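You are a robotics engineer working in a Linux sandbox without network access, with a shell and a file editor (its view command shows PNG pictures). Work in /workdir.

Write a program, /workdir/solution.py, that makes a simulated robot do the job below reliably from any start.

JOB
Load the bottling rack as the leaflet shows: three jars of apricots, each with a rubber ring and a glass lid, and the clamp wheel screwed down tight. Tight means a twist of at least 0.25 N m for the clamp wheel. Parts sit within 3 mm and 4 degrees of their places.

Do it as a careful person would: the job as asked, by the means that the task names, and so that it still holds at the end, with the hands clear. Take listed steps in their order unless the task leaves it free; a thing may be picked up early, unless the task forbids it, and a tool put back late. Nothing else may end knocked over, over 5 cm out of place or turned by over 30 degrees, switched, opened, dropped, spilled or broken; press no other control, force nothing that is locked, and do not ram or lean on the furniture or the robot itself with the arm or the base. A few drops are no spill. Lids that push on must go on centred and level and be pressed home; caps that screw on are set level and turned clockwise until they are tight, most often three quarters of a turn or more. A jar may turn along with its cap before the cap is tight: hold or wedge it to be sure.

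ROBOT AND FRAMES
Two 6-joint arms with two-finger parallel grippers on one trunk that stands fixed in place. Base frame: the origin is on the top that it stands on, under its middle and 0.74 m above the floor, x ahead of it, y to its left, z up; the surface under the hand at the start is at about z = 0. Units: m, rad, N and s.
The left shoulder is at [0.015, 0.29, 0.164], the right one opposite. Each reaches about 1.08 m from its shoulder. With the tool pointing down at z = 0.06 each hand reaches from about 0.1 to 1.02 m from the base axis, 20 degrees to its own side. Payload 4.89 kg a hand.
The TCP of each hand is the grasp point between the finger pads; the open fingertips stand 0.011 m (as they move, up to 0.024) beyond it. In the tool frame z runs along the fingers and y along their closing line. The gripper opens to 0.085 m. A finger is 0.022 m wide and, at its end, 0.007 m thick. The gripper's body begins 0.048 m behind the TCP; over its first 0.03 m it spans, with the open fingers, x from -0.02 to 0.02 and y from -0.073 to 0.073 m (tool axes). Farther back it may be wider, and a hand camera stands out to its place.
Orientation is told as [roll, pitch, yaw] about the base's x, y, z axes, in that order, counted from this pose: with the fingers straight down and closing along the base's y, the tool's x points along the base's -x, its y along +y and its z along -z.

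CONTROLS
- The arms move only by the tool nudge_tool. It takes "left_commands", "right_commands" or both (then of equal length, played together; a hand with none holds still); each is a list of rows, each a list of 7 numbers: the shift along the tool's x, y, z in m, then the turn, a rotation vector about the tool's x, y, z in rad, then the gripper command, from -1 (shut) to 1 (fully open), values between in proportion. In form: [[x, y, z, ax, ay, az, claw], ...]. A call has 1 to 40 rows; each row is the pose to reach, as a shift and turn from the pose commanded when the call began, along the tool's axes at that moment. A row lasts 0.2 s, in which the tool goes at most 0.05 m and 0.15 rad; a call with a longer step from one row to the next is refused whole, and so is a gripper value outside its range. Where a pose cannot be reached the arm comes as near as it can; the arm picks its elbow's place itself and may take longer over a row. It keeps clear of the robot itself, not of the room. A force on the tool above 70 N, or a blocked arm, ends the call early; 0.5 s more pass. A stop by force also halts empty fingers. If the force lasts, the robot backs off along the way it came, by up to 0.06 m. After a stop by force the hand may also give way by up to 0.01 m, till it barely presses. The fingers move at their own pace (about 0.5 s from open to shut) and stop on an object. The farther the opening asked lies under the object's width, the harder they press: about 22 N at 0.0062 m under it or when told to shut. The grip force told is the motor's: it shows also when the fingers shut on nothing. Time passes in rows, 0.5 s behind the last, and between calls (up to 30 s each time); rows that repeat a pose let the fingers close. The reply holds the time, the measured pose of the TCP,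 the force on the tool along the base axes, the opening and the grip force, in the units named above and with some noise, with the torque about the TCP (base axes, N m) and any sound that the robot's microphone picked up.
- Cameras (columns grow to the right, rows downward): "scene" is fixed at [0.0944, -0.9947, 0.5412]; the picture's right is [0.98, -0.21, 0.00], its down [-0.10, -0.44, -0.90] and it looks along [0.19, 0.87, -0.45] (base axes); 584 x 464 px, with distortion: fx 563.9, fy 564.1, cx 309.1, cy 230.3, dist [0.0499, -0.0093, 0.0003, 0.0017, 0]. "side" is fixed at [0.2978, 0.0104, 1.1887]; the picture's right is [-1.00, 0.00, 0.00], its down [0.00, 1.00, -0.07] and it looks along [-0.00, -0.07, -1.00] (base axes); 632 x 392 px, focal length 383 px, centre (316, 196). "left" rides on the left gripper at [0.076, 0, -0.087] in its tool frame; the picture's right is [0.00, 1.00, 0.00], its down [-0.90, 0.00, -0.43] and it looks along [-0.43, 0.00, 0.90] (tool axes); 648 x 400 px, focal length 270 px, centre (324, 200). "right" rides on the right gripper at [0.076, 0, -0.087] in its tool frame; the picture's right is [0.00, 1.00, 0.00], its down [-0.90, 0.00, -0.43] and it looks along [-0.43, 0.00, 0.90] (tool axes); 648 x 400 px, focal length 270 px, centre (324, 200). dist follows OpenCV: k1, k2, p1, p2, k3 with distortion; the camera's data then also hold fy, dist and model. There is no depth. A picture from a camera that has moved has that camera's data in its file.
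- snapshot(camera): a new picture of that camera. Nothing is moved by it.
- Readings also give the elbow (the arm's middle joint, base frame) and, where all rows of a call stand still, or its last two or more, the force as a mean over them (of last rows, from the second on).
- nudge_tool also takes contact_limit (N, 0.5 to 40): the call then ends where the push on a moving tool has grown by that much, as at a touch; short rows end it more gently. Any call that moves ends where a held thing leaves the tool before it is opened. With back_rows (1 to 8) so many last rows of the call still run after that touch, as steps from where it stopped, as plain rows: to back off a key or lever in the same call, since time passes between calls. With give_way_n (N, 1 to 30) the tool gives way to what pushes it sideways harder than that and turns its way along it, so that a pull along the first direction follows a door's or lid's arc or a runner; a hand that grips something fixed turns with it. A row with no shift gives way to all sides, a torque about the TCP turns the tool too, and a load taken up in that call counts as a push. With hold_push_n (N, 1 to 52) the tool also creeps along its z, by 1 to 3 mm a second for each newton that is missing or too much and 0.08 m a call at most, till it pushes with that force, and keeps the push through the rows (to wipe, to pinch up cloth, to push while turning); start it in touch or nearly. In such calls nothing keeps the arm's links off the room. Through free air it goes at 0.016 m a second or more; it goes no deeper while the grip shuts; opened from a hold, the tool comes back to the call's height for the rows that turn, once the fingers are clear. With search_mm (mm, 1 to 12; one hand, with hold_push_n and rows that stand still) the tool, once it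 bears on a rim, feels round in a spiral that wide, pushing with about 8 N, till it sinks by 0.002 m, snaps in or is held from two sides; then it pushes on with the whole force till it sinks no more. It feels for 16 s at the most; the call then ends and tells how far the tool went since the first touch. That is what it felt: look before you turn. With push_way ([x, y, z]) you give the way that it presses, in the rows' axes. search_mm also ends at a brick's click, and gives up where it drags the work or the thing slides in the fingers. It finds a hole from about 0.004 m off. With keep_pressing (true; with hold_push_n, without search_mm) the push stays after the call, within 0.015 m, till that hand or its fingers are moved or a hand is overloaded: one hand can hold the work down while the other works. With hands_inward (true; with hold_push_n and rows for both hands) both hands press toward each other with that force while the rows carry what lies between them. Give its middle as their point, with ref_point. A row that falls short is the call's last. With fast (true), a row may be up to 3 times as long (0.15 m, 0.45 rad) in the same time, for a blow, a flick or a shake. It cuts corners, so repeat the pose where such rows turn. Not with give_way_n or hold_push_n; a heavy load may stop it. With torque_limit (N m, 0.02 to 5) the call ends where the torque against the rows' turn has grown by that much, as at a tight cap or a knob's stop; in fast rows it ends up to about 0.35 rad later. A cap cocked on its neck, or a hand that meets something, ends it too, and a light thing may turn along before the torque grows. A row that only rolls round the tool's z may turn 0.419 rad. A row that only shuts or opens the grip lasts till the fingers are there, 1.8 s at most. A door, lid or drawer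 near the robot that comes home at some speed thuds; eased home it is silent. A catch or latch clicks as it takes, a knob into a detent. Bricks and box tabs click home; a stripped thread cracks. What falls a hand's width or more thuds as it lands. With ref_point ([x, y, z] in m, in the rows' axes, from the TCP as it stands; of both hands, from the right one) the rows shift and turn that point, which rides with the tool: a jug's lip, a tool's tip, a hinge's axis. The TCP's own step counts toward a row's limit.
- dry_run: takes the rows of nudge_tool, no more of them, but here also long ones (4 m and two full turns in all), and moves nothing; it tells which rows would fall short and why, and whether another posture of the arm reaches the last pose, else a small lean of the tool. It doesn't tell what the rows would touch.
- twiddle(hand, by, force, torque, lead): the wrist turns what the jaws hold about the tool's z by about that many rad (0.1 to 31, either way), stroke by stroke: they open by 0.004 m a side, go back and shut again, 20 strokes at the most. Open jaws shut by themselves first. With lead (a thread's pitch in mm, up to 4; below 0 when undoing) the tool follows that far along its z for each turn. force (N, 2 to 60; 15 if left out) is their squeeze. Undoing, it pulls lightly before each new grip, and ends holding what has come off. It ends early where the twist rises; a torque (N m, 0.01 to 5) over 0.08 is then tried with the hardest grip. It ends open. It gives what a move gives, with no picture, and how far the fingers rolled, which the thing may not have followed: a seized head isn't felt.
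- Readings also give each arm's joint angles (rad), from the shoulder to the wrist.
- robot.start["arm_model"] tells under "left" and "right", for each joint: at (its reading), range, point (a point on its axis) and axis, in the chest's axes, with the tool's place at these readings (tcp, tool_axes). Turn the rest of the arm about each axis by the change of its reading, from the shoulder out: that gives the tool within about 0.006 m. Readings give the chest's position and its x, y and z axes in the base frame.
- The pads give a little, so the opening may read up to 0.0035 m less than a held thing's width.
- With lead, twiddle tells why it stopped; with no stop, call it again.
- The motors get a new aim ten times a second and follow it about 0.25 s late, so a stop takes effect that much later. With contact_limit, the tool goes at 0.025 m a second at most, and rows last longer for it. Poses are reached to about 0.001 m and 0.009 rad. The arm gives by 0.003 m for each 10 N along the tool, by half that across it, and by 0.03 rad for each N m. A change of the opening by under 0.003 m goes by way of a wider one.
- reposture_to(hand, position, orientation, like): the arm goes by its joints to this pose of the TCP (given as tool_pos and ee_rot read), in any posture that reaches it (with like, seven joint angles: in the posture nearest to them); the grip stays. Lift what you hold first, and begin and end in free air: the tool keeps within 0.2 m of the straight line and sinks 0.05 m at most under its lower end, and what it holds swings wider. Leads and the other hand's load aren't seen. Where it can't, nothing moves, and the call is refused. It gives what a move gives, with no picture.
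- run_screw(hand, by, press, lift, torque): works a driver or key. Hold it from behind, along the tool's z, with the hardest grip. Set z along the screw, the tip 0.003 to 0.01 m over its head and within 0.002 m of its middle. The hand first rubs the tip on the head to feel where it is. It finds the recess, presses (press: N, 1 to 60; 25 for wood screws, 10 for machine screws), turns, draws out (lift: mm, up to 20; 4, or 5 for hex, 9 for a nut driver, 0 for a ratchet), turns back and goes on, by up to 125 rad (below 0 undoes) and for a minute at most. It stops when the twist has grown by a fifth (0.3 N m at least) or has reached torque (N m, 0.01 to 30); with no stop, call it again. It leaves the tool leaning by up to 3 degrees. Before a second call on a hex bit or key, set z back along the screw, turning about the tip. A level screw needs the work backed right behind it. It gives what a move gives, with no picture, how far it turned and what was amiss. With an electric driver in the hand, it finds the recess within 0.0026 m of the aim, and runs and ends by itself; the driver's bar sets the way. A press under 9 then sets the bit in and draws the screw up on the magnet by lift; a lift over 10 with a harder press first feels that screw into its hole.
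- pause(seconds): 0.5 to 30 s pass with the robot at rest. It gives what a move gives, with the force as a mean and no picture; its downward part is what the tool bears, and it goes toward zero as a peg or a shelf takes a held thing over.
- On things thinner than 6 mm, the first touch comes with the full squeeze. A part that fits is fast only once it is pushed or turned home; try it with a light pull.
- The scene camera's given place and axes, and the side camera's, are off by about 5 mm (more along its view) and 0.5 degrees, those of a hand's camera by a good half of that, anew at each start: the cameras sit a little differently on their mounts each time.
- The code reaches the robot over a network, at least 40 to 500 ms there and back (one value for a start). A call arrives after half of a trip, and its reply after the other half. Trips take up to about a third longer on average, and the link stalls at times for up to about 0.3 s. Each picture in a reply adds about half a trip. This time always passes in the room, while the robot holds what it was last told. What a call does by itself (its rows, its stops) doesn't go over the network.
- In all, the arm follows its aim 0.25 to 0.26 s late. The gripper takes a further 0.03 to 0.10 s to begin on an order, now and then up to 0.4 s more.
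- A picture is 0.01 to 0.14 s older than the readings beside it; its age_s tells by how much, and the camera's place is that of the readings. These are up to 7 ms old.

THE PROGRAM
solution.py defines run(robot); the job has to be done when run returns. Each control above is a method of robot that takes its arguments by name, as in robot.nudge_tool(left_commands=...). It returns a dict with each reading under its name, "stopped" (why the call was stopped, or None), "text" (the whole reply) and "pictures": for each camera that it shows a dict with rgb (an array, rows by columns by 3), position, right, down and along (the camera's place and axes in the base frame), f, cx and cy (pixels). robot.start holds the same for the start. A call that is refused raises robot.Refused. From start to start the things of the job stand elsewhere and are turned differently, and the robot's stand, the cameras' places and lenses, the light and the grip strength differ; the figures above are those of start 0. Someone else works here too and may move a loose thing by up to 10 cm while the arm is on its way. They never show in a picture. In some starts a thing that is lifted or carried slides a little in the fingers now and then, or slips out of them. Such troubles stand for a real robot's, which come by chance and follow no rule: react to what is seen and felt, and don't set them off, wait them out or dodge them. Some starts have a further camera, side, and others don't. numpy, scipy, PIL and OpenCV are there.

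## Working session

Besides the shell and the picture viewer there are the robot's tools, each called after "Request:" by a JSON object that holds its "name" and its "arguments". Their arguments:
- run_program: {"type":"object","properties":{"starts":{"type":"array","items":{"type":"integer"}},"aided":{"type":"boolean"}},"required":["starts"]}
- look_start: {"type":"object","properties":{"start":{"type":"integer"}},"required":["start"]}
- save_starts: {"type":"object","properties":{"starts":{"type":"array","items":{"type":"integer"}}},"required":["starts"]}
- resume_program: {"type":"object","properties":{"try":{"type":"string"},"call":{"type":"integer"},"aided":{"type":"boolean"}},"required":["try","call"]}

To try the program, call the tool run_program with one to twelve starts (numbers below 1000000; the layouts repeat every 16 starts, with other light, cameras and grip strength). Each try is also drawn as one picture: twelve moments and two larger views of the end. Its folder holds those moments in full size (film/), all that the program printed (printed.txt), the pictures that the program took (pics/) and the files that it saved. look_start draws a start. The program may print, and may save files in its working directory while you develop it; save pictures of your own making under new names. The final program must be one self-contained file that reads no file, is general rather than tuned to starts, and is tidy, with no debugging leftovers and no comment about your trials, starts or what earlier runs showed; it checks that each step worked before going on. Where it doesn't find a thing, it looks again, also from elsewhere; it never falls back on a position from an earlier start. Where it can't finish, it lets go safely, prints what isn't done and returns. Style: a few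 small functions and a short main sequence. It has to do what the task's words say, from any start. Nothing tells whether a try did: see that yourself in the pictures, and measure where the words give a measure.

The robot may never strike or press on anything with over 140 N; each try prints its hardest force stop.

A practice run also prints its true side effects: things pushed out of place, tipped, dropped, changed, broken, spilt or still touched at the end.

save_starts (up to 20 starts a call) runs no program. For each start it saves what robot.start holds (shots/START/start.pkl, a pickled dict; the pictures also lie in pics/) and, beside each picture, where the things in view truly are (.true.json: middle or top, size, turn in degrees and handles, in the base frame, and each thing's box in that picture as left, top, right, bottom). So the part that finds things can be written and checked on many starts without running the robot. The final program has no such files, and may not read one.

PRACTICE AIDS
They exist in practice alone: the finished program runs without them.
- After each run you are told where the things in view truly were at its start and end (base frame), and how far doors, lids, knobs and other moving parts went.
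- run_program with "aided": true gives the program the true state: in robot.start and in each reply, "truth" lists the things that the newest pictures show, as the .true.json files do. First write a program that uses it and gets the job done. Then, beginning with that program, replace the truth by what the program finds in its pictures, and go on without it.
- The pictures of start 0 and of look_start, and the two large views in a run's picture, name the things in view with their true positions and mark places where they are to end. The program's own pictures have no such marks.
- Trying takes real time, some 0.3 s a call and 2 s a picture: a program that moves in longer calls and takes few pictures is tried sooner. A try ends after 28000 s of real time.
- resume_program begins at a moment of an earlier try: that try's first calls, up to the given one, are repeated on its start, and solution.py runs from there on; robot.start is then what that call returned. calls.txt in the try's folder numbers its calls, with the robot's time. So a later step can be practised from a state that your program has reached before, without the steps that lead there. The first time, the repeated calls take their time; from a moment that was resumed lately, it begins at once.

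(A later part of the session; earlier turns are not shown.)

```bash
cd /workdir; sed -n '/== ring 1/,$p' runs/013_start1/trace.txt | grep -v "move \(settle\|travel\|let_go\|grip\)" | cut -c1-150 | head -16; grep -h "lower \(True\|False\)" runs/013_start{0,1,3,12,14}/trace.txt | awk '{printf "%s %s,%s,%s; ",$3,$4,$5,$6}'
```

```text
  245 == ring 1
  245 plan_pick left [ 0.7  -1.37  0.04 -0.11  0.  ] at 200.0 -266.0 37.7
  249   [26] pick ring q 0.89 at 201.1 -266.1 17.5 d 0.4 1.0 0.0 tilt 0.0 | err 0.1 -0.1 0.0 ttilt 0
  262   [27] pick ring q 0.58 at 201.1 -266.5 17.5 d 0.4 -0.0 0.0 tilt 0.0 | err 0.1 -0.5 0.0 ttilt 0
  265 pick held -0.2 0.0 20.3 w 0.0539
  273 place FAILED
  278 set_aside done
  278 plan_pick left [ 0.79 -1.36  0.04 -0.1   0.  ] at 224.0 -348.0 37.7
  287   [29] pick ring q 0.88 at 225.6 -347.8 17.5 d -0.2 -0.3 0.0 tilt 0.0 | err 0.6 0.2 0.0 ttilt 0
  300   [30] pick ring q 0.59 at 225.4 -347.7 17.5 d -0.2 -0.2 0.0 tilt 0.0 | err 0.4 0.3 0.0 ttilt 0
  306 pick FAILED
  306 plan_pick left [ 0.79 -1.36  0.04 -0.1   0.  ] at 226.0 -348.0 37.7
  308   [31] pick ring q 0.41 at 206.9 -353.9 17.5 d 1.5 -1.6 0.0 tilt 0.0 | err -1.1 -0.9 4.0 ttilt 20
  322   [32] pick ring q 0.20 at 205.8 -353.2 17.5 d -1.0 -0.8 0.0 tilt 0.0 | err -2.2 -0.2 4.0 ttilt 20
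  326 pick FAILED
  326   dry left [ 0.79 -1.38  0.04 -0.09  0.  ] 5 row 5: the arm would meet the robot's body; short by 0.007 m and 0.0 rad; n
True 0.3,0.7,0.1; True -0.2,-0.2,-0.1; True 0.6,-0.2,1.6; True -1.4,-0.0,3.9; True -0.2,0.4,2.1; True 0.1,0.3,4.0; True -0.9,-0.3,1.3; True 0.4,0.2,3.1; True 0.5,0.4,3.3; True -0.7,-0.9,-1.0; True -0.0,-0.3,2.3; True 0.3,0.2,4.4; True 0.2,-0.2,0.1; True 0.1,0.5,2.9; True -0.9,-0.5,0.0; True 0.7,-4.3,3.1; True 0.6,-0.8,1.3; False -0.5,0.4,6.6; True 0.3,-0.3,1.8; False 0.8,0.3,5.8; False -0.6,0.0,5.6; False 0.3,-0.5,5.2; True 0.4,-0.7,3.5; True -0.4,-0.2,-0.9; True 0.9,-0.3,0.4; True -0.2,-0.0,2.4; True -0.0,0.4,-0.1; 
```

```bash
cd /workdir; cat src/a_head.py src/b_vision.py
```

```text
"""Load the bottling rack: three jars, three rubber rings, three glass lids, then the clamp wheel.

Parts are found with the hand cameras, which are first calibrated on the stand. One arm works at a time
while the other waits out of the way. Poses are 4 x 4 matrices in the base frame; a part's pose is that
of the middle of its underside.
"""
from itertools import product

import cv2
import numpy as np
from scipy.ndimage import map_coordinates
from scipy.optimize import least_squares
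from scipy.spatial.transform import Rotation

# Sizes of the parts (m).
RADIUS = {"stand": 0.09, "jar": 0.027, "ring": 0.027, "lid": 0.027, "wheel": 0.059}
HEIGHT = {"stand": 0.006, "jar": 0.068, "ring": 0.003, "lid": 0.014, "wheel": 0.036}
SOCKET_CIRCLE, SOCKET_BORE, SOCKET_RIM, SOCKET_TOP, RAIL_TOP = 0.052, 0.028, 0.031, 0.02, 0.0175
ROD_TOP, THREAD = 0.099, 0.00125


# ---------------------------------------------------------------- geometry

def wrap(angle):
    return (angle + np.pi) % (2 * np.pi) - np.pi


def unit(angle):
    return np.stack([np.cos(angle), np.sin(angle), 0.0 * angle], axis=-1)


def frame(position, turn=(0, 0, 0)):
    pose = np.eye(4)
    pose[:3, :3], pose[:3, 3] = Rotation.from_rotvec(turn).as_matrix(), position
    return pose


def turn_of(pose):
    return Rotation.from_matrix(pose[:3, :3]).as_rotvec()


def carry(pose, points):
    return points @ pose[:3, :3].T + pose[:3, 3]


def between(a, b, share):
    step = np.linalg.inv(a) @ b
    return a @ frame(share * step[:3, 3], share * turn_of(step))


def raised(pose, height):
    return frame([0, 0, height]) @ pose


def backed(pose, distance):
    return pose @ frame([0, 0, -distance])


def turned(pose, angle):
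    return pose @ frame([0, 0, 0], [0, 0, angle])


def moved_to(pose, other):
    """The pose shifted level to where the other one is."""
    return frame((other - pose)[:3, 3] * [1, 1, 0]) @ pose


def apart(a, b):
    """Level distance between two poses."""
    return np.linalg.norm(a[:2, 3] - b[:2, 3])


def tilt(pose):
    return np.arccos(np.clip(pose[2, 2], -1, 1))


def tool_pose(position, yaw, pitch=0.0, roll=0.0):
    return frame(position, Rotation.from_euler("xyz", [roll, pitch, yaw]).as_rotvec()) @ np.diag([-1, 1, -1, 1])


def yaw_pitch(tool):
    return Rotation.from_matrix(tool[:3, :3] * [-1, 1, -1]).as_euler("xyz")[:0:-1]


def fingertip(opening):
    """How far the fingertips stand beyond the TCP; they swing forward as they close."""
    return 0.0545 * np.sqrt(1 - ((opening - 0.0098) / 0.114) ** 2) - 0.03


def socket_of(stand, index):
    return turned(stand, index * 2 * np.pi / 3) @ frame([SOCKET_CIRCLE, 0, 0])


# ---------------------------------------------------------------- vision

GRID = 0.002
# Per kind: the height at which it is sought, the band of radii that it fills, a band that it leaves bare,
# and the least share of bare table around it.
TEMPLATE = {"stand": (0.005, (0.078, 0.087), (0.094, 0.102), 0.45), "ring": (0.019, (0.0222, 0.0255), (0.031, 0.036), 0.2),
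            "lid": (0.007, (0, 0.025), (0.034, 0.042), 0.5), "wheel": (0.003, (0.048, 0.057), (0.063, 0.071), 0.5)}
# Per kind: its round walls as radius, lower edge, upper edge, and 1 for an outer wall or -1 for that of a hole.
WALLS = {"stand": [(0.09, 0.003, 0.006, 1)], "jar": [(0.0271, 0.001, 0.0605, 1)], "lid": [(0.0266, 0.0015, 0.013, 1)],
         "ring": [(0.027, 0, 0.003, 1), (0.021, 0, 0.003, -1)],
         "wheel": [(0.0588, 0.0005, 0.003, 1), (0.0442, 0.0015, 0.003, -1)]}
# How far a fit may move a part: along its x, y and z, and about them.
LEVEL, TURNING, SLIDING = [0.005, 0.005, 0, 0, 0, 0], [0.005, 0.005, 0, 0, 0, 0.03], [0, 0, 0.005, 0, 0, 0]


def ramp(values, low, high):
    return np.clip((values - low) / (high - low), 0, 1)


class View:
    """A hand camera's picture, with its colours taken relative to the table's grey."""

    def __init__(self, picture, tool, mount, opening):
        self.tool, self.pose, self.shape = tool, tool @ mount, picture["rgb"].shape[:2]
        self.focal, self.centre = picture["f"], np.array([picture["cx"], picture["cy"]]) - 0.5
        self.clear = self.beside_fingers(opening)
        smooth = cv2.GaussianBlur(picture["rgb"].astype(np.float32), (0, 0), 0.7)
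        r, g, b = np.log(smooth + 8).transpose(2, 0, 1)
        light, warm, green = (r + g + b) / 3, r - b, g - (r + b) / 2
        plain = (abs(warm) < 0.3) & (abs(green) < 0.06) & (light > 4.2) & self.clear
        self.table = self.table_top(light, warm, green, plain)
        grey = self.table if self.table.any() else self.clear
        self.warm, self.green = warm - np.median(warm[grey]), green - np.median(green[grey])
        self.rgb = smooth / np.median(smooth[grey], axis=0)
        shade = (abs(self.warm) < 0.2) & (abs(self.green) < 0.04) & (self.rgb.mean(axis=2) < 0.85) & self.clear
        self.ground = self.table | shade

    def project(self, points):
        local = (points - self.pose[:3, 3]) @ self.pose[:3, :3]
        return local[..., :2] / np.maximum(local[..., 2:], 0.001) * self.focal + self.centre

    def beside_fingers(self, opening):
        tip, half = fingertip(opening), opening / 2
        boxes = [(0.012, half, half + 0.009, tip, tip - 0.04), (0.009, half, half + 0.018, tip - 0.012, tip - 0.04),
                 (0.016, half - 0.002, half + 0.03, tip - 0.04, -0.06), (0.02, 0.04, 0.075, tip - 0.042, -0.07),
                 (0.02, 0, 0.05, -0.058, -0.07)]
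        hidden = [self.mask(carry(self.tool, np.array(list(product((-x, x), (side * inner, side * outer), ends)))))
                  for x, inner, outer, *ends in boxes for side in (-1, 1)]
        return cv2.dilate(np.any(hidden, axis=0).astype(np.uint8), np.ones((7, 7))) == 0

    def at_height(self, pixel, height):
        ray = self.pose[:3, :3] @ np.append((pixel - self.centre) / self.focal, 1)
        return self.pose[:3, 3] + ray * (height - self.pose[2, 3]) / min(ray[2], -0.01)

    def mask(self, points):
        hull = cv2.convexHull(self.project(points).astype(np.int32))
        return cv2.fillConvexPoly(np.zeros(self.shape, np.uint8), hull, 1) > 0

    def silhouette(self, pose, radius, height):
        rims = [radius * unit(np.arange(24) * np.pi / 12) + [0, 0, z] for z in (0, height)]
        return self.mask(carry(pose, np.concatenate(rims)))

    @staticmethod
    def table_top(light, warm, green, plain):
        """The largest grey patch without sharp edges, which leaves out the leaflet and the floor."""
        steps = [cv2.morphologyEx(cv2.blur(c, (3, 3)), cv2.MORPH_GRADIENT, np.ones((5, 5))) for c in (light, warm, green)]
        smooth = plain & (steps[0] < 0.09) & (steps[1] < 0.09) & (steps[2] < 0.04)
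        _, labels = cv2.connectedComponents(cv2.erode(smooth.astype(np.uint8), np.ones((3, 3))), connectivity=4)
        return (labels > 0) & (labels == 1 + np.bincount(labels.ravel(), minlength=2)[1:].argmax())

    def shows_table(self, pose):
        """Whether bare table is seen at this place."""
        return self.sample(self.table.astype(np.float32), self.project(carry(pose, 0.01 * unit(np.arange(6.0))))).min() > 0.5

    def likeness(self, kind):
        """From 0 to 1, how much each pixel has the colour of this kind of part."""
        warm, green = self.warm, self.green
        if kind == "stand":
            return ramp(-warm, 0.04, 0.16) * ramp(-green, -0.04, -0.02)
        if kind == "jar":
            return ramp(warm, 0.5, 0.8) * ramp(green, -0.12, -0.06)
        if kind == "ring":
            return ramp(-green, 0.03, 0.15)
        if kind == "lid":
            return ramp(green, 0.02, 0.05) * ramp(-abs(warm), -0.2, -0.12)
        return ramp(green, 0.01, 0.03) * ramp(warm, 0.06, 0.13) * ramp(-warm, -0.6, -0.45)

    def contrast(self, kind):
        """A picture that rises across the outline of this kind of part, going inward."""
        if kind == "stand":
            return -self.rgb.mean(axis=2)
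        if kind == "ring":
            return self.rgb @ np.float32([1, -2, 1])
        if kind == "wheel":
            return ramp(self.warm + 3 * self.green, -0.1, 0.6)
        return ramp(self.green, -0.01, 0.07)

    def sample(self, image, pixels):
        return map_coordinates(image, [pixels[..., 1], pixels[..., 0]], order=1, output=np.float32)


def band_mean(image, band):
    reach = int(band[1] / GRID) + 1
    radii = np.hypot(*np.mgrid[-reach:reach + 1, -reach:reach + 1]) * GRID
    kernel = ((radii >= band[0]) & (radii <= band[1])).astype(np.float32)
    return cv2.filter2D(image, -1, kernel / kernel.sum(), borderType=cv2.BORDER_CONSTANT)


def spot(view, kind):
    """Rough places of the parts of one kind that lie on the table, the likeliest first."""
    if kind == "jar":
        return spot_jars(view)
    height, filled, bare, least_ground = TEMPLATE[kind]
    x, y = np.mgrid[-0.15:0.7:GRID, -0.95:0.95:GRID]
    pixels = view.project(np.dstack([x, y, np.full_like(x, height)])).astype(np.float32)
    clear, like, ground = (cv2.remap(image.astype(np.float32), pixels, None, cv2.INTER_LINEAR)
                          for image in (view.clear, view.likeness(kind) * view.clear, view.ground))
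    seen, around = band_mean(clear, filled), (RADIUS[kind] + 0.02, RADIUS[kind] + 0.06)
    score = band_mean(like, filled) / (seen + 0.02) - band_mean(like, bare) / (band_mean(clear, bare) + 0.02)
    score *= ramp(seen, 0.3, 0.7) * (band_mean(ground, around) > least_ground * band_mean(clear, around))
    if kind == "wheel":
        score *= band_mean(like, (0.025, 0.04)) < 0.7
    found = []
    while score.max() > (0.7 if kind == "lid" else 0.55):
        peak = np.unravel_index(score.argmax(), score.shape)
        found.append(ring_at(view, [x[peak], y[peak], height]) if kind == "ring" else frame([x[peak], y[peak], 0]))
        score[np.hypot(x - x[peak], y - y[peak]) < 1.8 * RADIUS[kind]] = 0
    return found


def ring_at(view, middle):
    """A ring's pose: on the rail, with x along it, where there is wood around it, and else on the table."""
    angles = np.arange(72) * np.pi / 36
    wood = (view.warm > 0.25) & (view.likeness("jar") < 0.9) & view.clear
    radii = np.linspace(0.038, 0.075, 6)[:, None, None]
    seen = view.sample(wood.astype(np.float32), view.project(middle + radii * unit(angles) - [0, 0, 0.01])).mean(axis=0)
    inside = view.sample(wood.astype(np.float32), view.project(middle + 0.01 * unit(angles))).mean()
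    if inside < 0.3:
        return frame(view.at_height(view.project(np.array(middle)), HEIGHT["ring"] / 2) * [1, 1, 0])
    return frame([*middle[:2], RAIL_TOP], [0, 0, np.angle(seen @ np.exp(2j * angles)) / 2])


def spot_jars(view):
    """Orange patches that have the shape of a standing jar's contents and bare table around them."""
    orange = cv2.morphologyEx(((view.likeness("jar") > 0.3) & view.clear).astype(np.uint8), cv2.MORPH_CLOSE, np.ones((3, 3)))
    _, labels, sizes, middles = cv2.connectedComponentsWithStats(orange)
    found = []
    for label in np.flatnonzero(sizes[1:, cv2.CC_STAT_AREA] > 200) + 1:
        pose = frame(view.at_height(middles[label], 0.035) * [1, 1, 0])
        patch, body = labels == label, view.silhouette(pose, 0.023, 0.055)
        around = view.silhouette(pose, 0.065, 0.055) & ~view.silhouette(pose, 0.04, 0.065) & view.clear
        if (patch & body).sum() > 0.6 * (patch | body).sum() and (view.ground & around).sum() > 0.4 * around.sum() + 100:
            found.append(pose)
    return [pose for pose in found if pose[0, 3] < 0.7]


def wall(eye, centre, radius, low, high, sense, count):
    """Outline of an upright round wall as seen from eye: points, and the ways along and out of it there."""
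    out = unit(np.arange(count) * 2 * np.pi / count)
    points = centre + radius * out
    points[:, 2] = np.where(sense * ((eye - points) * out).sum(axis=1) > 0, low, high)
    return np.stack([points, np.cross([0, 0, 1], out), sense * out], axis=1)


def flanks(eye, radius, low, high):
    """The two straight sides in the outline of a tall round wall."""
    spread = np.arccos(radius / np.hypot(*eye[:2]))
    sides = unit(np.arctan2(eye[1], eye[0]) + np.array([-spread, spread]))
    return np.array([[radius * out + [0, 0, z], [0, 0, 1], out] for out in sides for z in np.linspace(low, high, 14)])


def outline(kind, pose, view):
    """The edges that a part shows in this view, in the part's own frame."""
    eye = carry(np.linalg.inv(pose), view.pose[:3, 3])
    edges = [wall(eye, np.zeros(3), *sizes, 144 if kind == "stand" else 72) for sizes in WALLS[kind]]
    if kind == "stand":
        edges += [wall(eye, socket_of(np.eye(4), index)[:3, 3], radius, SOCKET_TOP, SOCKET_TOP, sense, 36)
                  for index in range(3) for radius, sense in ((SOCKET_RIM, -1), (SOCKET_BORE, 1))]
    if kind == "jar" and np.hypot(*eye[:2]) > RADIUS[kind]:
        edges.append(flanks(eye, *WALLS[kind][0][:3]))
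    return np.concatenate(edges)


def trace(view, kind, pose, reach):
    """Seek a part's edges within reach (pixels) of where this pose puts them.

    Gives the edge points that were found (part's frame), their pixels and normals, and how many were in sight.
    """
    points, along, out = outline(kind, pose, view).transpose(1, 0, 2)
    pixels, ahead, beyond = (view.project(carry(pose, points + 1e-4 * way)) for way in (0, along, out))
    normals = (ahead - pixels)[:, ::-1] * [1, -1]
    normals *= (np.sign(((beyond - pixels) * normals).sum(axis=1)) / np.linalg.norm(normals, axis=1))[:, None]
    steps = np.arange(-reach - 0.75, reach + 0.8, 0.25)
    probes = pixels[:, None] + normals[:, None] * steps[:, None]
    in_sight = view.sample(view.clear.astype(np.float32), probes).min(axis=1) > 0.99
    profile = view.sample(view.contrast(kind), probes)
    fall = profile[:, :-6] - profile[:, 6:]
    best = fall[:, 1:-1].argmax(axis=1) + 1
    before, peak, after = (fall[np.arange(len(best)), best + k] for k in (-1, 0, 1))
    found = in_sight & (peak > (0.03 if kind == "stand" else 0.12)) & (peak >= before) & (peak >= after)
    offset = steps[best + 3] + 0.125 * (after - before) / np.maximum(2 * peak - before - after, 1e-6)
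    return points[found], (pixels + normals * offset[:, None])[found], normals[found], in_sight.sum()


def misfit(view, pose, traced):
    points, pixels, normals, _ = traced
    return ((view.project(carry(pose, points)) - pixels) * normals).sum(axis=1)


def agreement(view, pose, traced):
    """The share of the edges in sight that lie where this pose puts them."""
    return (abs(misfit(view, pose, traced)) < 1).sum() / max(traced[3], 40)


def nudged(pose, change):
    return pose @ frame(change[:3], change[3:])


def fit(view, kind, guess, slack, reaches=(8, 5, 3, 2, 2)):
    """Lay a part's outline on the picture; slack tells how far each of the six freedoms may be off.

    Gives the pose and the share of the edges in sight that agree with it.
    """
    slack, change = np.array(slack), np.zeros(6)
    for reach in reaches:
        traced = trace(view, kind, nudged(guess, change * slack), reach)
        change = least_squares(lambda c: np.append(misfit(view, nudged(guess, c * slack), traced), 0.3 * c), change,
                               loss="cauchy", f_scale=reach / 5, max_nfev=15).x
    pose = nudged(guess, change * slack)
    return pose, agreement(view, pose, traced)


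def fit_stand(view, guess):
    """The empty stand's pose, with the way its sockets lie sought anew."""
    guess = fit(view, "stand", guess, LEVEL, (8, 4, 2))[0]
    tries = [turned(guess, angle) for angle in np.radians(np.arange(-60, 60, 2))]
    guess = max(tries, key=lambda pose: agreement(view, pose, trace(view, "stand", pose, 2)))
    return fit(view, "stand", guess, TURNING, (4, 3, 2, 2))[0]


def fit_mount(views, mount, stand):
    """How the camera sits on the hand, from views of the stand: mount, stand's pose, the worst view's agreement."""
    def place(x):
        for view in views:
            view.pose = view.tool @ nudged(mount, x[:6])
        return nudged(stand, [x[6], x[7], 0, 0, 0, x[8]])

    def errors(x):
        pose = place(x)
        return np.concatenate([misfit(view, pose, t) for view, t in zip(views, traced)] + [50 * x[:6]])

    slack = [0.01, 0.01, 0.005, 0, 0, 0.02]
    x, traced = np.zeros(9), [trace(view, "stand", fit(view, "stand", stand, slack, (12, 8, 4, 2))[0], 2) for view in views]
    for _ in range(3):
        x = least_squares(errors, x, loss="soft_l1", f_scale=0.3, x_scale=0.001).x
        traced = [trace(view, "stand", place(x), 2) for view in views]
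    pose = place(x)
    return nudged(mount, x[:6]), pose, min(agreement(view, pose, t) for view, t in zip(views, traced))
```

```bash
cd /workdir; cat src/c_motion.py
```

```text
# ---------------------------------------------------------------- motion

OPEN, WRIST, WRIST_OFFSET = 0.085, 0.242, 0.133
NEAREST, FARTHEST, MOST_TWIST = 0.275, 0.88, 2.6
LOW, HIGH = 0.17, 0.34  # Heights of the TCP that clear the parts, and the leaflet.


class Arm:
    def __init__(self, robot, name):
        self.robot, self.name, self.reply = robot, name, robot.start
        self.side = 1 if name == "left" else -1
        self.base = np.add(robot.start["chest position"], robot.start["arm_model"][name]["point"][0])
        self.aim, self.opening, self.parked = self.pose, OPEN, False
        picture = robot.start["pictures"][name]
        camera = frame(picture["position"])
        camera[:3, :3] = np.transpose([picture["right"], picture["down"], picture["along"]])
        self.mount = np.linalg.inv(self.pose) @ camera

    def read(self, what):
        return self.reply[f"{self.name}_{what}"]

    @property
    def pose(self):
        roll, pitch, yaw = self.read("ee_rot")
        return tool_pose(self.read("tool_pos"), yaw, pitch, roll)

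    def look(self):
        picture = self.robot.snapshot(camera=self.name)["pictures"][self.name]
        return View(picture, self.pose, self.mount, self.read("grip_width"))

    def polar(self, pose):
        """A pose as the arm has it: the wrist's distance and bearing from its base, height, twist and pitch."""
        x, y, _ = backed(pose, WRIST)[:3, 3] - self.base
        distance, bearing = np.hypot(x, y), np.arctan2(y, x)
        yaw, pitch = yaw_pitch(pose)
        return np.array([distance, bearing, pose[2, 3], wrap(yaw - self.heading(distance, bearing)), pitch])

    def heading(self, distance, bearing):
        return bearing + self.side * np.arcsin(min(1.0, WRIST_OFFSET / distance))

    def from_polar(self, distance, bearing, height, twist, pitch):
        wrist = tool_pose(self.base + distance * unit(bearing), self.heading(distance, bearing) + twist, pitch)
        pose = backed(wrist, -WRIST)
        pose[2, 3] = height
        return pose

    def within_reach(self, pose):
        distance, *others = self.polar(pose)
        return self.from_polar(np.clip(distance, NEAREST + 0.01, FARTHEST), *others)

    def shoulder(self, pose):
        """Points along the middle of the shoulder's housing, when the tool is at this pose."""
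        return self.base + np.outer([0, 0.07, 0.14], unit(self.heading(*self.polar(pose)[:2]) - self.side * np.pi / 2))

    def route(self, goal):
        """Up, across and down to the goal; straight, but round the arm's own base and without winding the wrist."""
        start, end = self.polar(self.pose), self.polar(goal)
        start[2], end[2] = max(start[2], LOW), max(end[2], LOW)
        way = np.linspace(start, end, 2 + int(max(abs(end - start)[[1, 3]]) / 0.25))
        spread = min(abs(end[1] - start[1]) / 2, 1.2)
        way[:, 0] = np.maximum(way[:, 0] * np.cos(spread) / np.cos(np.linspace(-spread, spread, len(way))), 0.36)
        return [self.from_polar(*point) for point in (start, *way, end)] + [goal]

    def commands(self, poses):
        """Rows count from the commanded pose, but along the axes that the tool really has."""
        axes, turn, rows = self.pose[:3, :3], np.zeros(3), []
        for pose in poses:
            short = turn_of(axes.T @ pose[:3, :3] @ self.aim[:3, :3].T @ axes)
            long = short * (1 - 2 * np.pi / (np.linalg.norm(short) + 1e-9))
            turn = short if np.linalg.norm(short - turn) <= np.linalg.norm(long - turn) else long
            rows.append([*((pose - self.aim)[:3, 3] @ axes).tolist(), *turn.tolist(), 2 * self.opening / OPEN - 1])
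        return {f"{self.name}_commands": rows}

    def reaches(self, poses):
        return "every row is in reach" in self.robot.dry_run(**self.commands(poses))

    def move(self, poses, step=0.04, **options):
        """Go through the poses; tells whether the arm got to the last one without being stopped."""
        rows = []
        for start, goal in zip([self.aim] + poses, poses):
            change = np.linalg.inv(start) @ goal
            count = 1 + int(max(np.linalg.norm(change[:3, 3]) / step, np.linalg.norm(turn_of(change)) / 0.14))
            rows += [between(start, goal, (k + 1) / count) for k in range(count)]
        for first in range(0, len(rows), 20):
            part = rows[first:first + 20]
            self.reply = self.robot.nudge_tool(**self.commands(part + part[-1:]), **options)
            miss = np.linalg.norm((self.pose - part[-1])[:3, 3])
            if self.reply["stopped"] or miss > 0.008:
                self.aim = self.pose
                return False
            # A small miss is mostly the arm's scatter; a larger one shows where the commanded pose really lies.
            self.aim = between(part[-1], self.pose, min(0.3 + 250 * miss, 0.9))
        return True

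    def settle(self, goal):
        """Go to a pose in free air, and mend what the arm is off by."""
        for _ in range(4):
            if not self.move([goal]) or apart(self.pose, goal) < 0.0005:
                break

    def grip(self, opening):
        self.opening = opening
        self.move([self.aim, self.aim])
        return self.read("grip_width")

    def travel(self, goal):
        self.parked = False
        return self.move(self.route(goal))

    def park(self):
        if not self.parked:
            self.parked = self.travel(self.from_polar(0.4, self.side * 2.4, HIGH, -self.side * 1.5, 0))


def hand_points(opening):
    """Points on the fingers, the gripper's body, the wrist and the camera, in the tool frame."""
    half = opening / 2
    slabs = [(fingertip(opening), 0.011, half + 0.007), (0, 0.011, half + 0.012), (-0.02, 0.016, half + 0.028)]
    points = [[x, s * y, z] for z, width, outer in slabs for x in (-width, 0, width) for y in (half, outer) for s in (-1, 1)]
    points += [[x, y, z] for z in (-0.048, -0.063, -0.078) for x in (-0.02, 0.02) for y in np.linspace(-0.073, 0.073, 13)]
    points += [0.045 * unit(a) + [0, 0, z] for z in np.arange(-0.085, -0.3, -0.03) for a in np.arange(12) * np.pi / 6]
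    points += [[x, y, z] for x in (0.055, 0.08, 0.105) for y in (-0.025, 0, 0.025) for z in (-0.072, -0.11)]
    return np.array(points)


def clearance(points, posts):
    """The least gap between points and upright posts, each given as x, y, radius and height."""
    beside = np.linalg.norm(points[:, None, :2] - posts[:, :2], axis=2) - posts[:, 2]
    return np.maximum(beside, points[:, None, 2] - posts[:, 3]).min()
```

```bash
cd /workdir; cat src/d_job.py; cat dev/wrap.py dev/build.sh
```

```text
# ---------------------------------------------------------------- what is where

COUNT = {"jar": 3, "ring": 3, "lid": 3, "wheel": 1}
SEAT = {"jar": 0.006, "ring": 0.066, "lid": 0.069, "wheel": 0.0877}  # Height of a part's foot once it is set down.
# Hand poses to look from, as x, y, yaw and pitch for the left arm; the right arm mirrors them.
LOOKOUTS = [(0.45, 0.1, 0, 0.25), (0.26, 0.08, 0, 0.3), (0.48, 0.45, 0, 0.2), (0.34, 0.45, 0, 0.55), (0.17, 0.7, 1.2, 0.55)]


class Stuck(Exception):
    """The job can't be carried on."""


class Scene:
    """The arms, the stand, the loose parts, the places on the ring rest and how high each socket is filled."""

    def __init__(self, robot):
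        self.arms = [Arm(robot, "left"), Arm(robot, "right")]
        self.stand, self.loose, self.rail, self.filled = None, [], [], [SOCKET_TOP] * 3

    def parts(self, kind):
        return [pose for other, pose in self.loose if other == kind]

    def forget(self, pose):
        self.loose = [(kind, other) for kind, other in self.loose if apart(pose, other) > 0.035]

    def make_room(self, arm):
        for other in self.arms:
            if other is not arm:
                other.park()

    def note_stand(self, view):
        for pose in spot(view, "stand")[:1]:
            if self.stand is None:
                self.stand = pose
            elif apart(pose, self.stand) > 0.01:
                self.stand = moved_to(self.stand, pose)

    def note(self, view):
        """Bring what is known up to date with a picture taken by an empty hand."""
        self.note_stand(view)
        self.loose = [(kind, pose) for kind, pose in self.loose if not view.shows_table(pose)]
        for kind in COUNT:
            for pose in spot(view, kind):
                if self.stand is None or apart(pose, self.stand) > 0.1:
                    self.forget(pose)
                    self.loose.append((kind, pose))
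                    if pose[2, 3] > 0:
                        self.rail = [other for other in self.rail if apart(pose, other) > 0.04] + [pose]

    def seat(self, kind, index):
        return raised(self.stand if kind == "wheel" else socket_of(self.stand, index), SEAT[kind])

    def posts(self, place):
        """Upright posts that stand for everything but the part at this place."""
        things = [(pose, RADIUS[kind], pose[2, 3] + HEIGHT[kind]) for kind, pose in self.loose]
        things += [(socket_of(self.stand, k), RADIUS["jar"], top) for k, top in enumerate(self.filled)]
        things += [(self.stand, 0.005, ROD_TOP)]
        things = [thing for thing in things if apart(thing[0], place) > 0.025]
        things += [(self.stand, RADIUS["stand"], HEIGHT["stand"]), (np.eye(4), 0.07, 1)]
        things += [(pose, 0.045, 0.007) for pose in self.rail]
        things += [(pose @ frame([x, 0, 0]), 0.009, RAIL_TOP) for pose in self.rail for x in (-0.04, -0.025, 0.025, 0.04)]
        things += [(frame(arm.base), radius, top) for arm in self.arms for radius, top in ((0.075, 0.1), (0.06, 0.24))]
        return np.array([[*pose[:2, 3], radius, top] for pose, radius, top in things])


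def survey(scene, satisfied):
    """Look over the table from one place after another, until what is wanted has been seen."""
    for lookouts in (LOOKOUTS[:2], LOOKOUTS[2:]):
        for arm in sorted(scene.arms, key=lambda arm: arm.parked):
            for x, y, yaw, pitch in lookouts:
                if satisfied():
                    return True
                scene.make_room(arm)
                goal = tool_pose([x, arm.side * y, 0.34], arm.side * yaw, pitch)
                if arm.reaches(arm.route(goal)):
                    arm.travel(goal)
                    scene.note(arm.look())
    return satisfied()


def calibrate(scene, arm):
    """Learn how this arm's camera sits, and just where the stand is, by viewing the stand from four sides."""
    for _ in range(4):
        scene.make_room(arm)
        heading, views = arm.heading(*arm.polar(tool_pose(scene.stand[:3, 3], 0))[:2]), []
        for twist, height, pitch in ((0, 0.24, 0.44), (-1.5, 0.14, 0), (0, 0.15, -0.3), (1.5, 0.14, 0)):
            position = scene.stand[:3, 3] + (0.02 + 0.2 * pitch) * unit(heading + twist) + [0, 0, height]
            goal = arm.within_reach(tool_pose(position, heading + twist, pitch))
            if arm.reaches(arm.route(goal)):
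                arm.travel(goal)
                views.append(arm.look())
                scene.note(views[-1])
        if len(views) >= 3:
            mount, stand, agreed = fit_mount(views, arm.mount, fit_stand(views[-1], scene.stand))
            if agreed > 0.5:
                arm.mount, scene.stand = mount, stand
                return
    raise Stuck(f"the {arm.name} camera gives no clear view of the stand")


# ---------------------------------------------------------------- planning

WIDTH = {"jar": 0.054, "ring": 0.054, "lid": 0.054, "wheel": 0.036}
TIPS = {"jar": 0.026, "ring": -0.0015, "lid": 0.003, "wheel": 0.018}  # Height of the fingertips over the part's foot.
SPARE, OVERHEAD = 0.016, 0.115  # Extra opening around a part, and a height that clears everything on the table.


def grasp_of(kind, part, pitch):
    """The tool's pose in the frame of a part that it holds, leaning about the line between the fingers."""
    sag = 0.011 * np.sin(pitch)
    return backed(tool_pose([0, 0, max(TIPS[kind], 0.0005 + sag - part[2, 3], sag * (kind == "lid"))], 0, pitch), fingertip(WIDTH[kind]))


def options(scene, arm, kind, place, grasp):
    """The tool poses, as (cost, pose), in which this arm has room to hold a part at this place."""
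    posts, found = scene.posts(place), []
    points = np.concatenate([hand_points(WIDTH[kind]), hand_points(WIDTH[kind] + SPARE)])
    for yaw in np.arange(24) * np.pi / 12:
        tool = turned(place, yaw) @ grasp
        distance, _, _, twist, _ = arm.polar(tool)
        if NEAREST < distance < FARTHEST and abs(twist) < MOST_TWIST:
            shoulder = np.linalg.norm((arm.shoulder(tool) - place[:3, 3])[:, :2], axis=1).min() - 0.085 - RADIUS[kind]
            gap = min(clearance(carry(tool, points), posts), shoulder)
            if gap > 0.003:
                found.append((0.15 * abs(twist) + 40 * max(0, 0.02 - gap) + 0.5 * distance + 0.2 * arm.parked, tool))
    return found


def first_in_reach(scene, choices):
    """Of (cost, arm, tool pose, ...) the cheapest that its arm can really get to, without the cost."""
    for _, arm, tool, *more in sorted(choices, key=lambda choice: choice[0])[:16]:
        scene.make_room(arm)
        if arm.reaches(arm.route(tool)):
            return arm, tool, *more
    return None


def plan_pick(scene, kind, index):
    """Arm, tool pose and grasp for a loose part: upright where possible, and best with the seat in that arm's reach."""
    for pitch in (0, 0.2, 0.35, 0.5, 0.65, 0.8):
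        choices = []
        for arm, part in product(scene.arms, scene.parts(kind)):
            grasp = grasp_of(kind, part, pitch)
            onward = min((cost for cost, _ in options(scene, arm, kind, scene.seat(kind, index), grasp)), default=5)
            choices += [(cost + onward, arm, tool, grasp) for cost, tool in options(scene, arm, kind, part, grasp)]
        plan = first_in_reach(scene, choices)
        if plan:
            return plan
    return None


# ---------------------------------------------------------------- handling

# How a part may shift in the fingers (as for a fit), and how high over its seat it stands when it bears on the rim.
IN_HAND = {"jar": SLIDING, "ring": [0.001, 0.0005, 0, 0.03, 0.05, 0], "lid": SLIDING, "wheel": SLIDING}
RIM = {"jar": 0.014, "ring": 0.008, "lid": 0.005, "wheel": 0.011}


def holds(arm, kind):
    return arm.opening == 0 and abs(arm.read("grip_width") - WIDTH[kind]) < 0.0025


def lifted(tool, height):
    """The tool pose raised so that its TCP is at this height."""
    return raised(tool, max(0, height - tool[2, 3]))


def pick(scene, kind, index):
    """Grip a loose part and lift it. Gives the arm and its grasp, or None where the part wasn't as expected."""
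    plan = plan_pick(scene, kind, index)
    if not plan:
        scene.loose = [(other, pose) for other, pose in scene.loose if other != kind]
        survey(scene, lambda: plan_pick(scene, kind, index))
        return None
    arm, tool, grasp = plan
    expected, arm.opening = tool @ np.linalg.inv(grasp), OPEN
    arm.travel(lifted(tool, OVERHEAD + 0.012))
    view = arm.look()
    scene.forget(expected)
    scene.note(view)
    guess = min(scene.parts(kind) + [frame([9, 9, 0])], key=lambda pose: apart(pose, expected))
    part, agreed = fit(view, kind, moved_to(expected, guess) if apart(guess, expected) < 0.025 else expected, LEVEL)
    tool = part @ grasp
    if agreed < 0.35 or clearance(carry(tool, hand_points(WIDTH[kind] + SPARE)), scene.posts(part)) < 0.001:
        return None
    arm.opening = WIDTH[kind] + SPARE
    arm.settle(lifted(tool, OVERHEAD + 0.012))
    if arm.move([tool], step=0.005, contact_limit=4):
        arm.settle(tool)
        again, agreed = fit(arm.look(), kind, part, LEVEL)
        if agreed > 0.3 and apart(again, part) < 0.003:
            arm.grip(0)
    if not holds(arm, kind):
        let_go(arm, kind)
        return None
    scene.forget(part)
    held = np.linalg.inv(arm.pose) @ part
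    held[1, 3] = 0
    arm.move([raised(tool, 0.03)], step=0.01)
    return arm, np.linalg.inv(held)


def let_go(arm, kind):
    arm.grip(WIDTH[kind] + SPARE)
    arm.move([raised(arm.aim, 0.02), lifted(raised(arm.aim, 0.06), OVERHEAD + 0.012)], step=0.02)
    arm.grip(OPEN)


def find_seat(scene, view, kind, index):
    """Where the part has to go, measured on what it is to sit on; None where the stand isn't where it was."""
    stand, agreed = fit(view, "stand", scene.stand, TURNING if kind == "jar" else LEVEL)
    if agreed < 0.25:
        return None
    scene.stand = stand
    if kind in ("jar", "wheel"):
        return scene.seat(kind, index)
    under = "jar" if kind == "ring" else "ring"
    pose, agreed = fit(view, under, scene.seat(under, index), LEVEL)
    return moved_to(scene.seat(kind, index), pose) if agreed > 0.4 else None


def lower(arm, kind, tool):
    """Bring the held part down until it bears, feeling for the way in if it stops short. Tells whether it is home."""
    arm.move([moved_to(arm.aim, tool), raised(tool, RIM[kind] + 0.01)], step=0.02)
    arm.settle(raised(tool, RIM[kind] + 0.006))
    arm.move([raised(tool, -0.008)], step=0.002, contact_limit=8 if kind == "jar" else 4)
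    if arm.pose[2, 3] - tool[2, 3] > RIM[kind] / 2 and holds(arm, kind) and kind != "ring":
        arm.move([arm.aim], hold_push_n=10, search_mm=3, push_way=(-arm.aim[2, :3]).tolist())
    return holds(arm, kind) and arm.pose[2, 3] - tool[2, 3] < RIM[kind] / 2


def place(scene, arm, kind, index, grasp):
    """Carry the held part to its seat and set it down there. Tells whether that worked."""
    for _ in range(5):
        seat = scene.seat(kind, index)
        plan = first_in_reach(scene, [(cost + 0.2 * tool[:3, 0] @ seat[:3, 0], arm, tool)
                                      for cost, tool in options(scene, arm, kind, seat, grasp)])
        if not plan or not holds(arm, kind):
            return False
        tool = plan[1]
        yaw, pitch = yaw_pitch(tool)
        arm.travel(arm.within_reach(frame((0.045 + 0.05 * pitch) * unit(yaw) + [0, 0, OVERHEAD + 0.005 - SEAT[kind]]) @ tool))
        if not holds(arm, kind):
            return False
        view, held = arm.look(), arm.pose @ np.linalg.inv(grasp)
        held, agreed = fit(view, kind, held, IN_HAND[kind])
        if agreed > 0.4:
            grasp = np.linalg.inv(held) @ arm.pose
        view.clear &= ~view.silhouette(held, RADIUS[kind] + 0.003, WALLS[kind][0][2])
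        found = find_seat(scene, view, kind, index)
        if found is None:
            arm.move([lifted(arm.aim, 0.3)])
            scene.note_stand(arm.look())
        elif apart(found, seat) < 0.015:
            tool = frame(found[:3, 3], [0, 0, yaw]) @ grasp
            if lower(arm, kind, tool):
                return True
            arm.move([raised(arm.aim, 0.02)], step=0.005)
    return False


def feel_top(arm, middle):
    """Touch down with shut fingers over this place; gives the height at which they bear."""
    arm.grip(0.01)
    tool = backed(tool_pose(middle[:3, 3], *yaw_pitch(arm.aim)), fingertip(0.01))
    arm.move([raised(tool, 0.015)], step=0.02)
    arm.move([raised(tool, -0.008)], step=0.002, contact_limit=6)
    height = carry(arm.pose, hand_points(arm.read("grip_width")))[:, 2].min()
    arm.move([raised(tool, 0.04)], step=0.02)
    arm.grip(OPEN)
    return height


def is_seated(scene, arm, kind, index):
    seat = scene.seat(kind, index)
    if kind == "lid":
        return abs(feel_top(arm, raised(seat, HEIGHT[kind])) - SEAT[kind] - HEIGHT[kind]) < 0.0015
    pose, agreed = fit(arm.look(), kind, seat, LEVEL)
    return agreed > 0.4 and apart(pose, seat) < 0.003


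def set_aside(scene, arm, kind, grasp):
    """Put a part that is still in the hand down on a free patch of table, to be gripped anew."""
    choices, posts = [], scene.posts(np.eye(4) + 9)
    for x, y in product(np.arange(0.2, 0.39, 0.045), np.arange(-0.6, 0.61, 0.05)):
        patch = frame([x, y, 0])
        room = clearance(patch[None, :3, 3] - [0, 0, 1], posts) - RADIUS[kind]
        if room > 0.025 and holds(arm, kind):
            choices += [(cost + 3 * abs(y) - 20 * min(room, 0.07), arm, tool) for cost, tool in options(scene, arm, kind, patch, grasp)]
    plan = first_in_reach(scene, choices)
    if plan and arm.travel(lifted(plan[1], OVERHEAD)):
        arm.move([raised(plan[1], -0.01)], step=0.004, contact_limit=4)
    let_go(arm, kind)


def mount(scene, kind, index):
    """Fetch one part and seat it, starting over where it was moved, missed or lost on the way."""
    for _ in range(8):
        hold = pick(scene, kind, index)
        if not hold:
            continue
        arm, grasp = hold
        if place(scene, arm, kind, index, grasp):
            let_go(arm, kind)
            if not is_seated(scene, arm, kind, index):
                raise Stuck(f"the {kind} doesn't sit right")
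            if kind != "wheel":
                scene.filled[index] = max(scene.filled[index], SEAT[kind] + HEIGHT[kind])
            return
        set_aside(scene, arm, kind, grasp)
        scene.note(arm.look())
    raise Stuck(f"no {kind} could be fetched and seated")


def tighten(scene):
    """Run the wheel down the rod, then turn it on in small steps until the twist is well over what is asked."""
    seat = scene.seat("wheel", 0)
    plan = first_in_reach(scene, [(cost, arm, tool) for arm in scene.arms
                                  for cost, tool in options(scene, arm, "wheel", seat, grasp_of("wheel", seat, 0))])
    if not plan:
        raise Stuck("the wheel is out of reach")
    arm, tool = plan
    arm.travel(lifted(tool, LOW))
    wheel, agreed = fit(arm.look(), "wheel", seat, LEVEL)
    tool, arm.opening = moved_to(tool, wheel), WIDTH["wheel"] + SPARE
    arm.move([lifted(tool, LOW)])
    if agreed < 0.3 or not arm.move([tool], step=0.005, contact_limit=4):
        raise Stuck("the wheel's knob can't be got at")
    for _ in range(14):
        arm.reply = arm.robot.twiddle(hand=arm.name, by=np.pi, force=20, torque=0.25, lead=THREAD * 1000)
        arm.aim, tight = arm.pose, arm.reply["stopped"]
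        arm.move([raised(tool, arm.pose[2, 3] - tool[2, 3])])
        if tight:
            break
    arm.grip(0)
    twist = 0
    for _ in range(24):
        arm.move([turned(arm.aim, 0.05), turned(arm.aim, 0.05)])
        twist = max(twist, arm.read("ft_torque")[2])
        if twist > 0.42:
            break
    let_go(arm, "wheel")
    wheel, agreed = fit(arm.look(), "wheel", raised(wheel, -0.004), [0.001, 0.001, 0.004, 0, 0, 0])
    if twist < 0.3 or wheel[2, 3] > SEAT["lid"] + HEIGHT["lid"] + 0.002:
        raise Stuck("the wheel didn't come down tight on the lids")


def run(robot):
    scene = Scene(robot)
    steps = [(kind, index) for kind, count in COUNT.items() for index in range(count)]
    try:
        for arm in scene.arms:
            arm.move([lifted(arm.aim, HIGH)])
        survey(scene, lambda: scene.stand is not None and all(len(scene.parts(kind)) >= COUNT[kind] for kind in COUNT))
        if scene.stand is None:
            raise Stuck("the stand is nowhere to be seen")
        for arm in sorted(scene.arms, key=lambda arm: arm.parked):
            calibrate(scene, arm)
        while steps:
            mount(scene, *steps[0])
            steps.pop(0)
        tighten(scene)
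        print("The rack is loaded and the wheel is tight.")
    except (Stuck, robot.Refused) as reason:
        print(f"Stopped: {reason}. Not done:", *(f"{kind} {index + 1}," for kind, index in steps), "tightening the wheel.")
    for arm in scene.arms:
        arm.move([lifted(arm.aim, HIGH)])


# ======== development wrapper
import pickle, sys, traceback
_LOG, _NOW = [], dict(t=0, truth=None, looks=0, step='')
_N={'jar':'jar of apricots','ring':'rubber ring','lid':'glass lid','wheel':'clamp wheel','stand':'iron jar stand'}
_out=open('trace.txt','w')
def _say(*a): print(f"{_NOW['t']:5.0f}",*a,file=_out,flush=True)
def _mm(a): return ' '.join(f'{x*1000:.1f}' for x in a)
def _look(self):
    s=self.robot.snapshot(camera=self.name); _NOW['truth']=s.get('truth'); _NOW['t']=s.get('time_s',_NOW['t'])
    p=s['pictures'][self.name]
    _LOG.append(dict(hand=self.name,tag=sys._getframe(1).f_code.co_name,step=_NOW['step'],pose=self.pose,w=self.read('grip_width'),mount=self.mount,truth=s.get('truth'),t=_NOW['t'],fits=[],
        pic={k:(cv2.imencode('.png',v)[1] if k=='rgb' else v) for k,v in p.items()}))
    return View(p,self.pose,self.mount,self.read('grip_width'))
Arm.look=_look
_fit=fit
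def fit(view,kind,guess,slack,*a):
    pose,q=_fit(view,kind,guess,slack,*a); who=sys._getframe(1).f_code.co_name
    if who not in('fit_stand','<listcomp>','fit_mount'):
        _LOG[-1]['fits'].append(dict(who=who,kind=kind,guess=guess,pose=pose,q=q,slack=slack))
        e=''
        T=[t for t in (_NOW['truth'] or []) if t['name']==_N[kind]]
        if T:
            c=carry(pose,np.array([0,0,.05 if kind=='stand' else HEIGHT[kind]/2])); t=min(T,key=lambda t:np.linalg.norm(t['centre']-c))
            e=f"| err {_mm(c-t['centre'])} ttilt {t['tilt']}"
        _say(f"  [{len(_LOG)-1}] {who} {kind} q {q:.2f} at {_mm(pose[:3,3])} d {_mm((np.linalg.inv(guess)@pose)[:3,3])} tilt {np.degrees(tilt(pose)):.1f} {e}")
    return pose,q
_move=Arm.move
def _m(self,poses,step=0.04,**o):
    ok=_move(self,poses,step,**o); _NOW['t']=self.reply['time_s']; who=sys._getframe(1).f_code.co_name
    snd=[l for l in self.reply['text'].split('\n') if not l.startswith(('left','right','chest','time','stopped','stops so far','hardest press'))]
    miss=np.linalg.norm((self.pose-poses[-1])[:3,3])
    if not ok or snd or 'search_mm' in o or miss>.0025 or (who=='lower' and o) or (who=='tighten' and self.opening==0):
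        _say(f"  move {who} {self.name} at {_mm(self.pose[:3,3])} off {_mm((self.pose-poses[-1])[:3,3])} F {self.read('wrist_force')} Tz {self.read('ft_torque')[2]} w {self.read('grip_width')}",(self.reply['stopped'] or '').split('): ')[-1][:40],snd or '')
    return ok
Arm.move=_m
_reaches=Arm.reaches
def _r(self,poses):
    t=self.robot.dry_run(**self.commands(poses)); ok="every row is in reach" in t
    if not ok: _say('  dry',self.name,np.round(self.polar(poses[-1]),2),len(poses),t['text'].split('(',1)[-1][:75].replace('\n',' '))
    return ok
Arm.reaches=_r
def _traced(name,show):
    f=globals()[name]
    def g(*a,**k):
        if name=='mount': _NOW['step']=f'{a[1]} {a[2]}'; _say('==',_NOW['step'])
        r=f(*a,**k); s=show(a,r)
        if s: _say(name,s)
        return r
    globals()[name]=g
_traced('mount',lambda a,r:'')
_traced('plan_pick',lambda a,r:r and f"{r[0].name} {np.round(r[0].polar(r[1]),2)} at {_mm(r[1][:3,3])}" or 'NONE')
_traced('pick',lambda a,r:r and f"held {_mm(np.linalg.inv(r[1])[:3,3])} w {r[0].read('grip_width')}" or 'FAILED')
_traced('lower',lambda a,r:f"{r} {_mm((a[0].pose-a[2])[:3,3])}")
_traced('set_aside',lambda a,r:'done')
_traced('place',lambda a,r:'' if r else 'FAILED')
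_traced('feel_top',lambda a,r:f'{r*1000:.1f}')
_traced('survey',lambda a,r:str([(k,(p[:3,3]*1000).round().astype(int).tolist()) for k,p in a[0].loose]))
_traced('fit_mount',lambda a,r:f"{len(a[0])} views q {r[2]:.2f} stand {_mm(r[1][:2,3])} mount {_mm((np.linalg.inv(a[1])@r[0])[:3,3])}")
_run=run
def run(robot):
    try: _run(robot)
    finally: pickle.dump(_LOG,open('log.pkl','wb'))
#!/bin/bash
cd /workdir; cat src/a_head.py src/b_vision.py src/c_motion.py src/d_job.py > solution.py
[ "$1" = dev ] && cat dev/wrap.py >> solution.py
python -m py_compile solution.py && wc -l solution.py; rm -rf __pycache__
```

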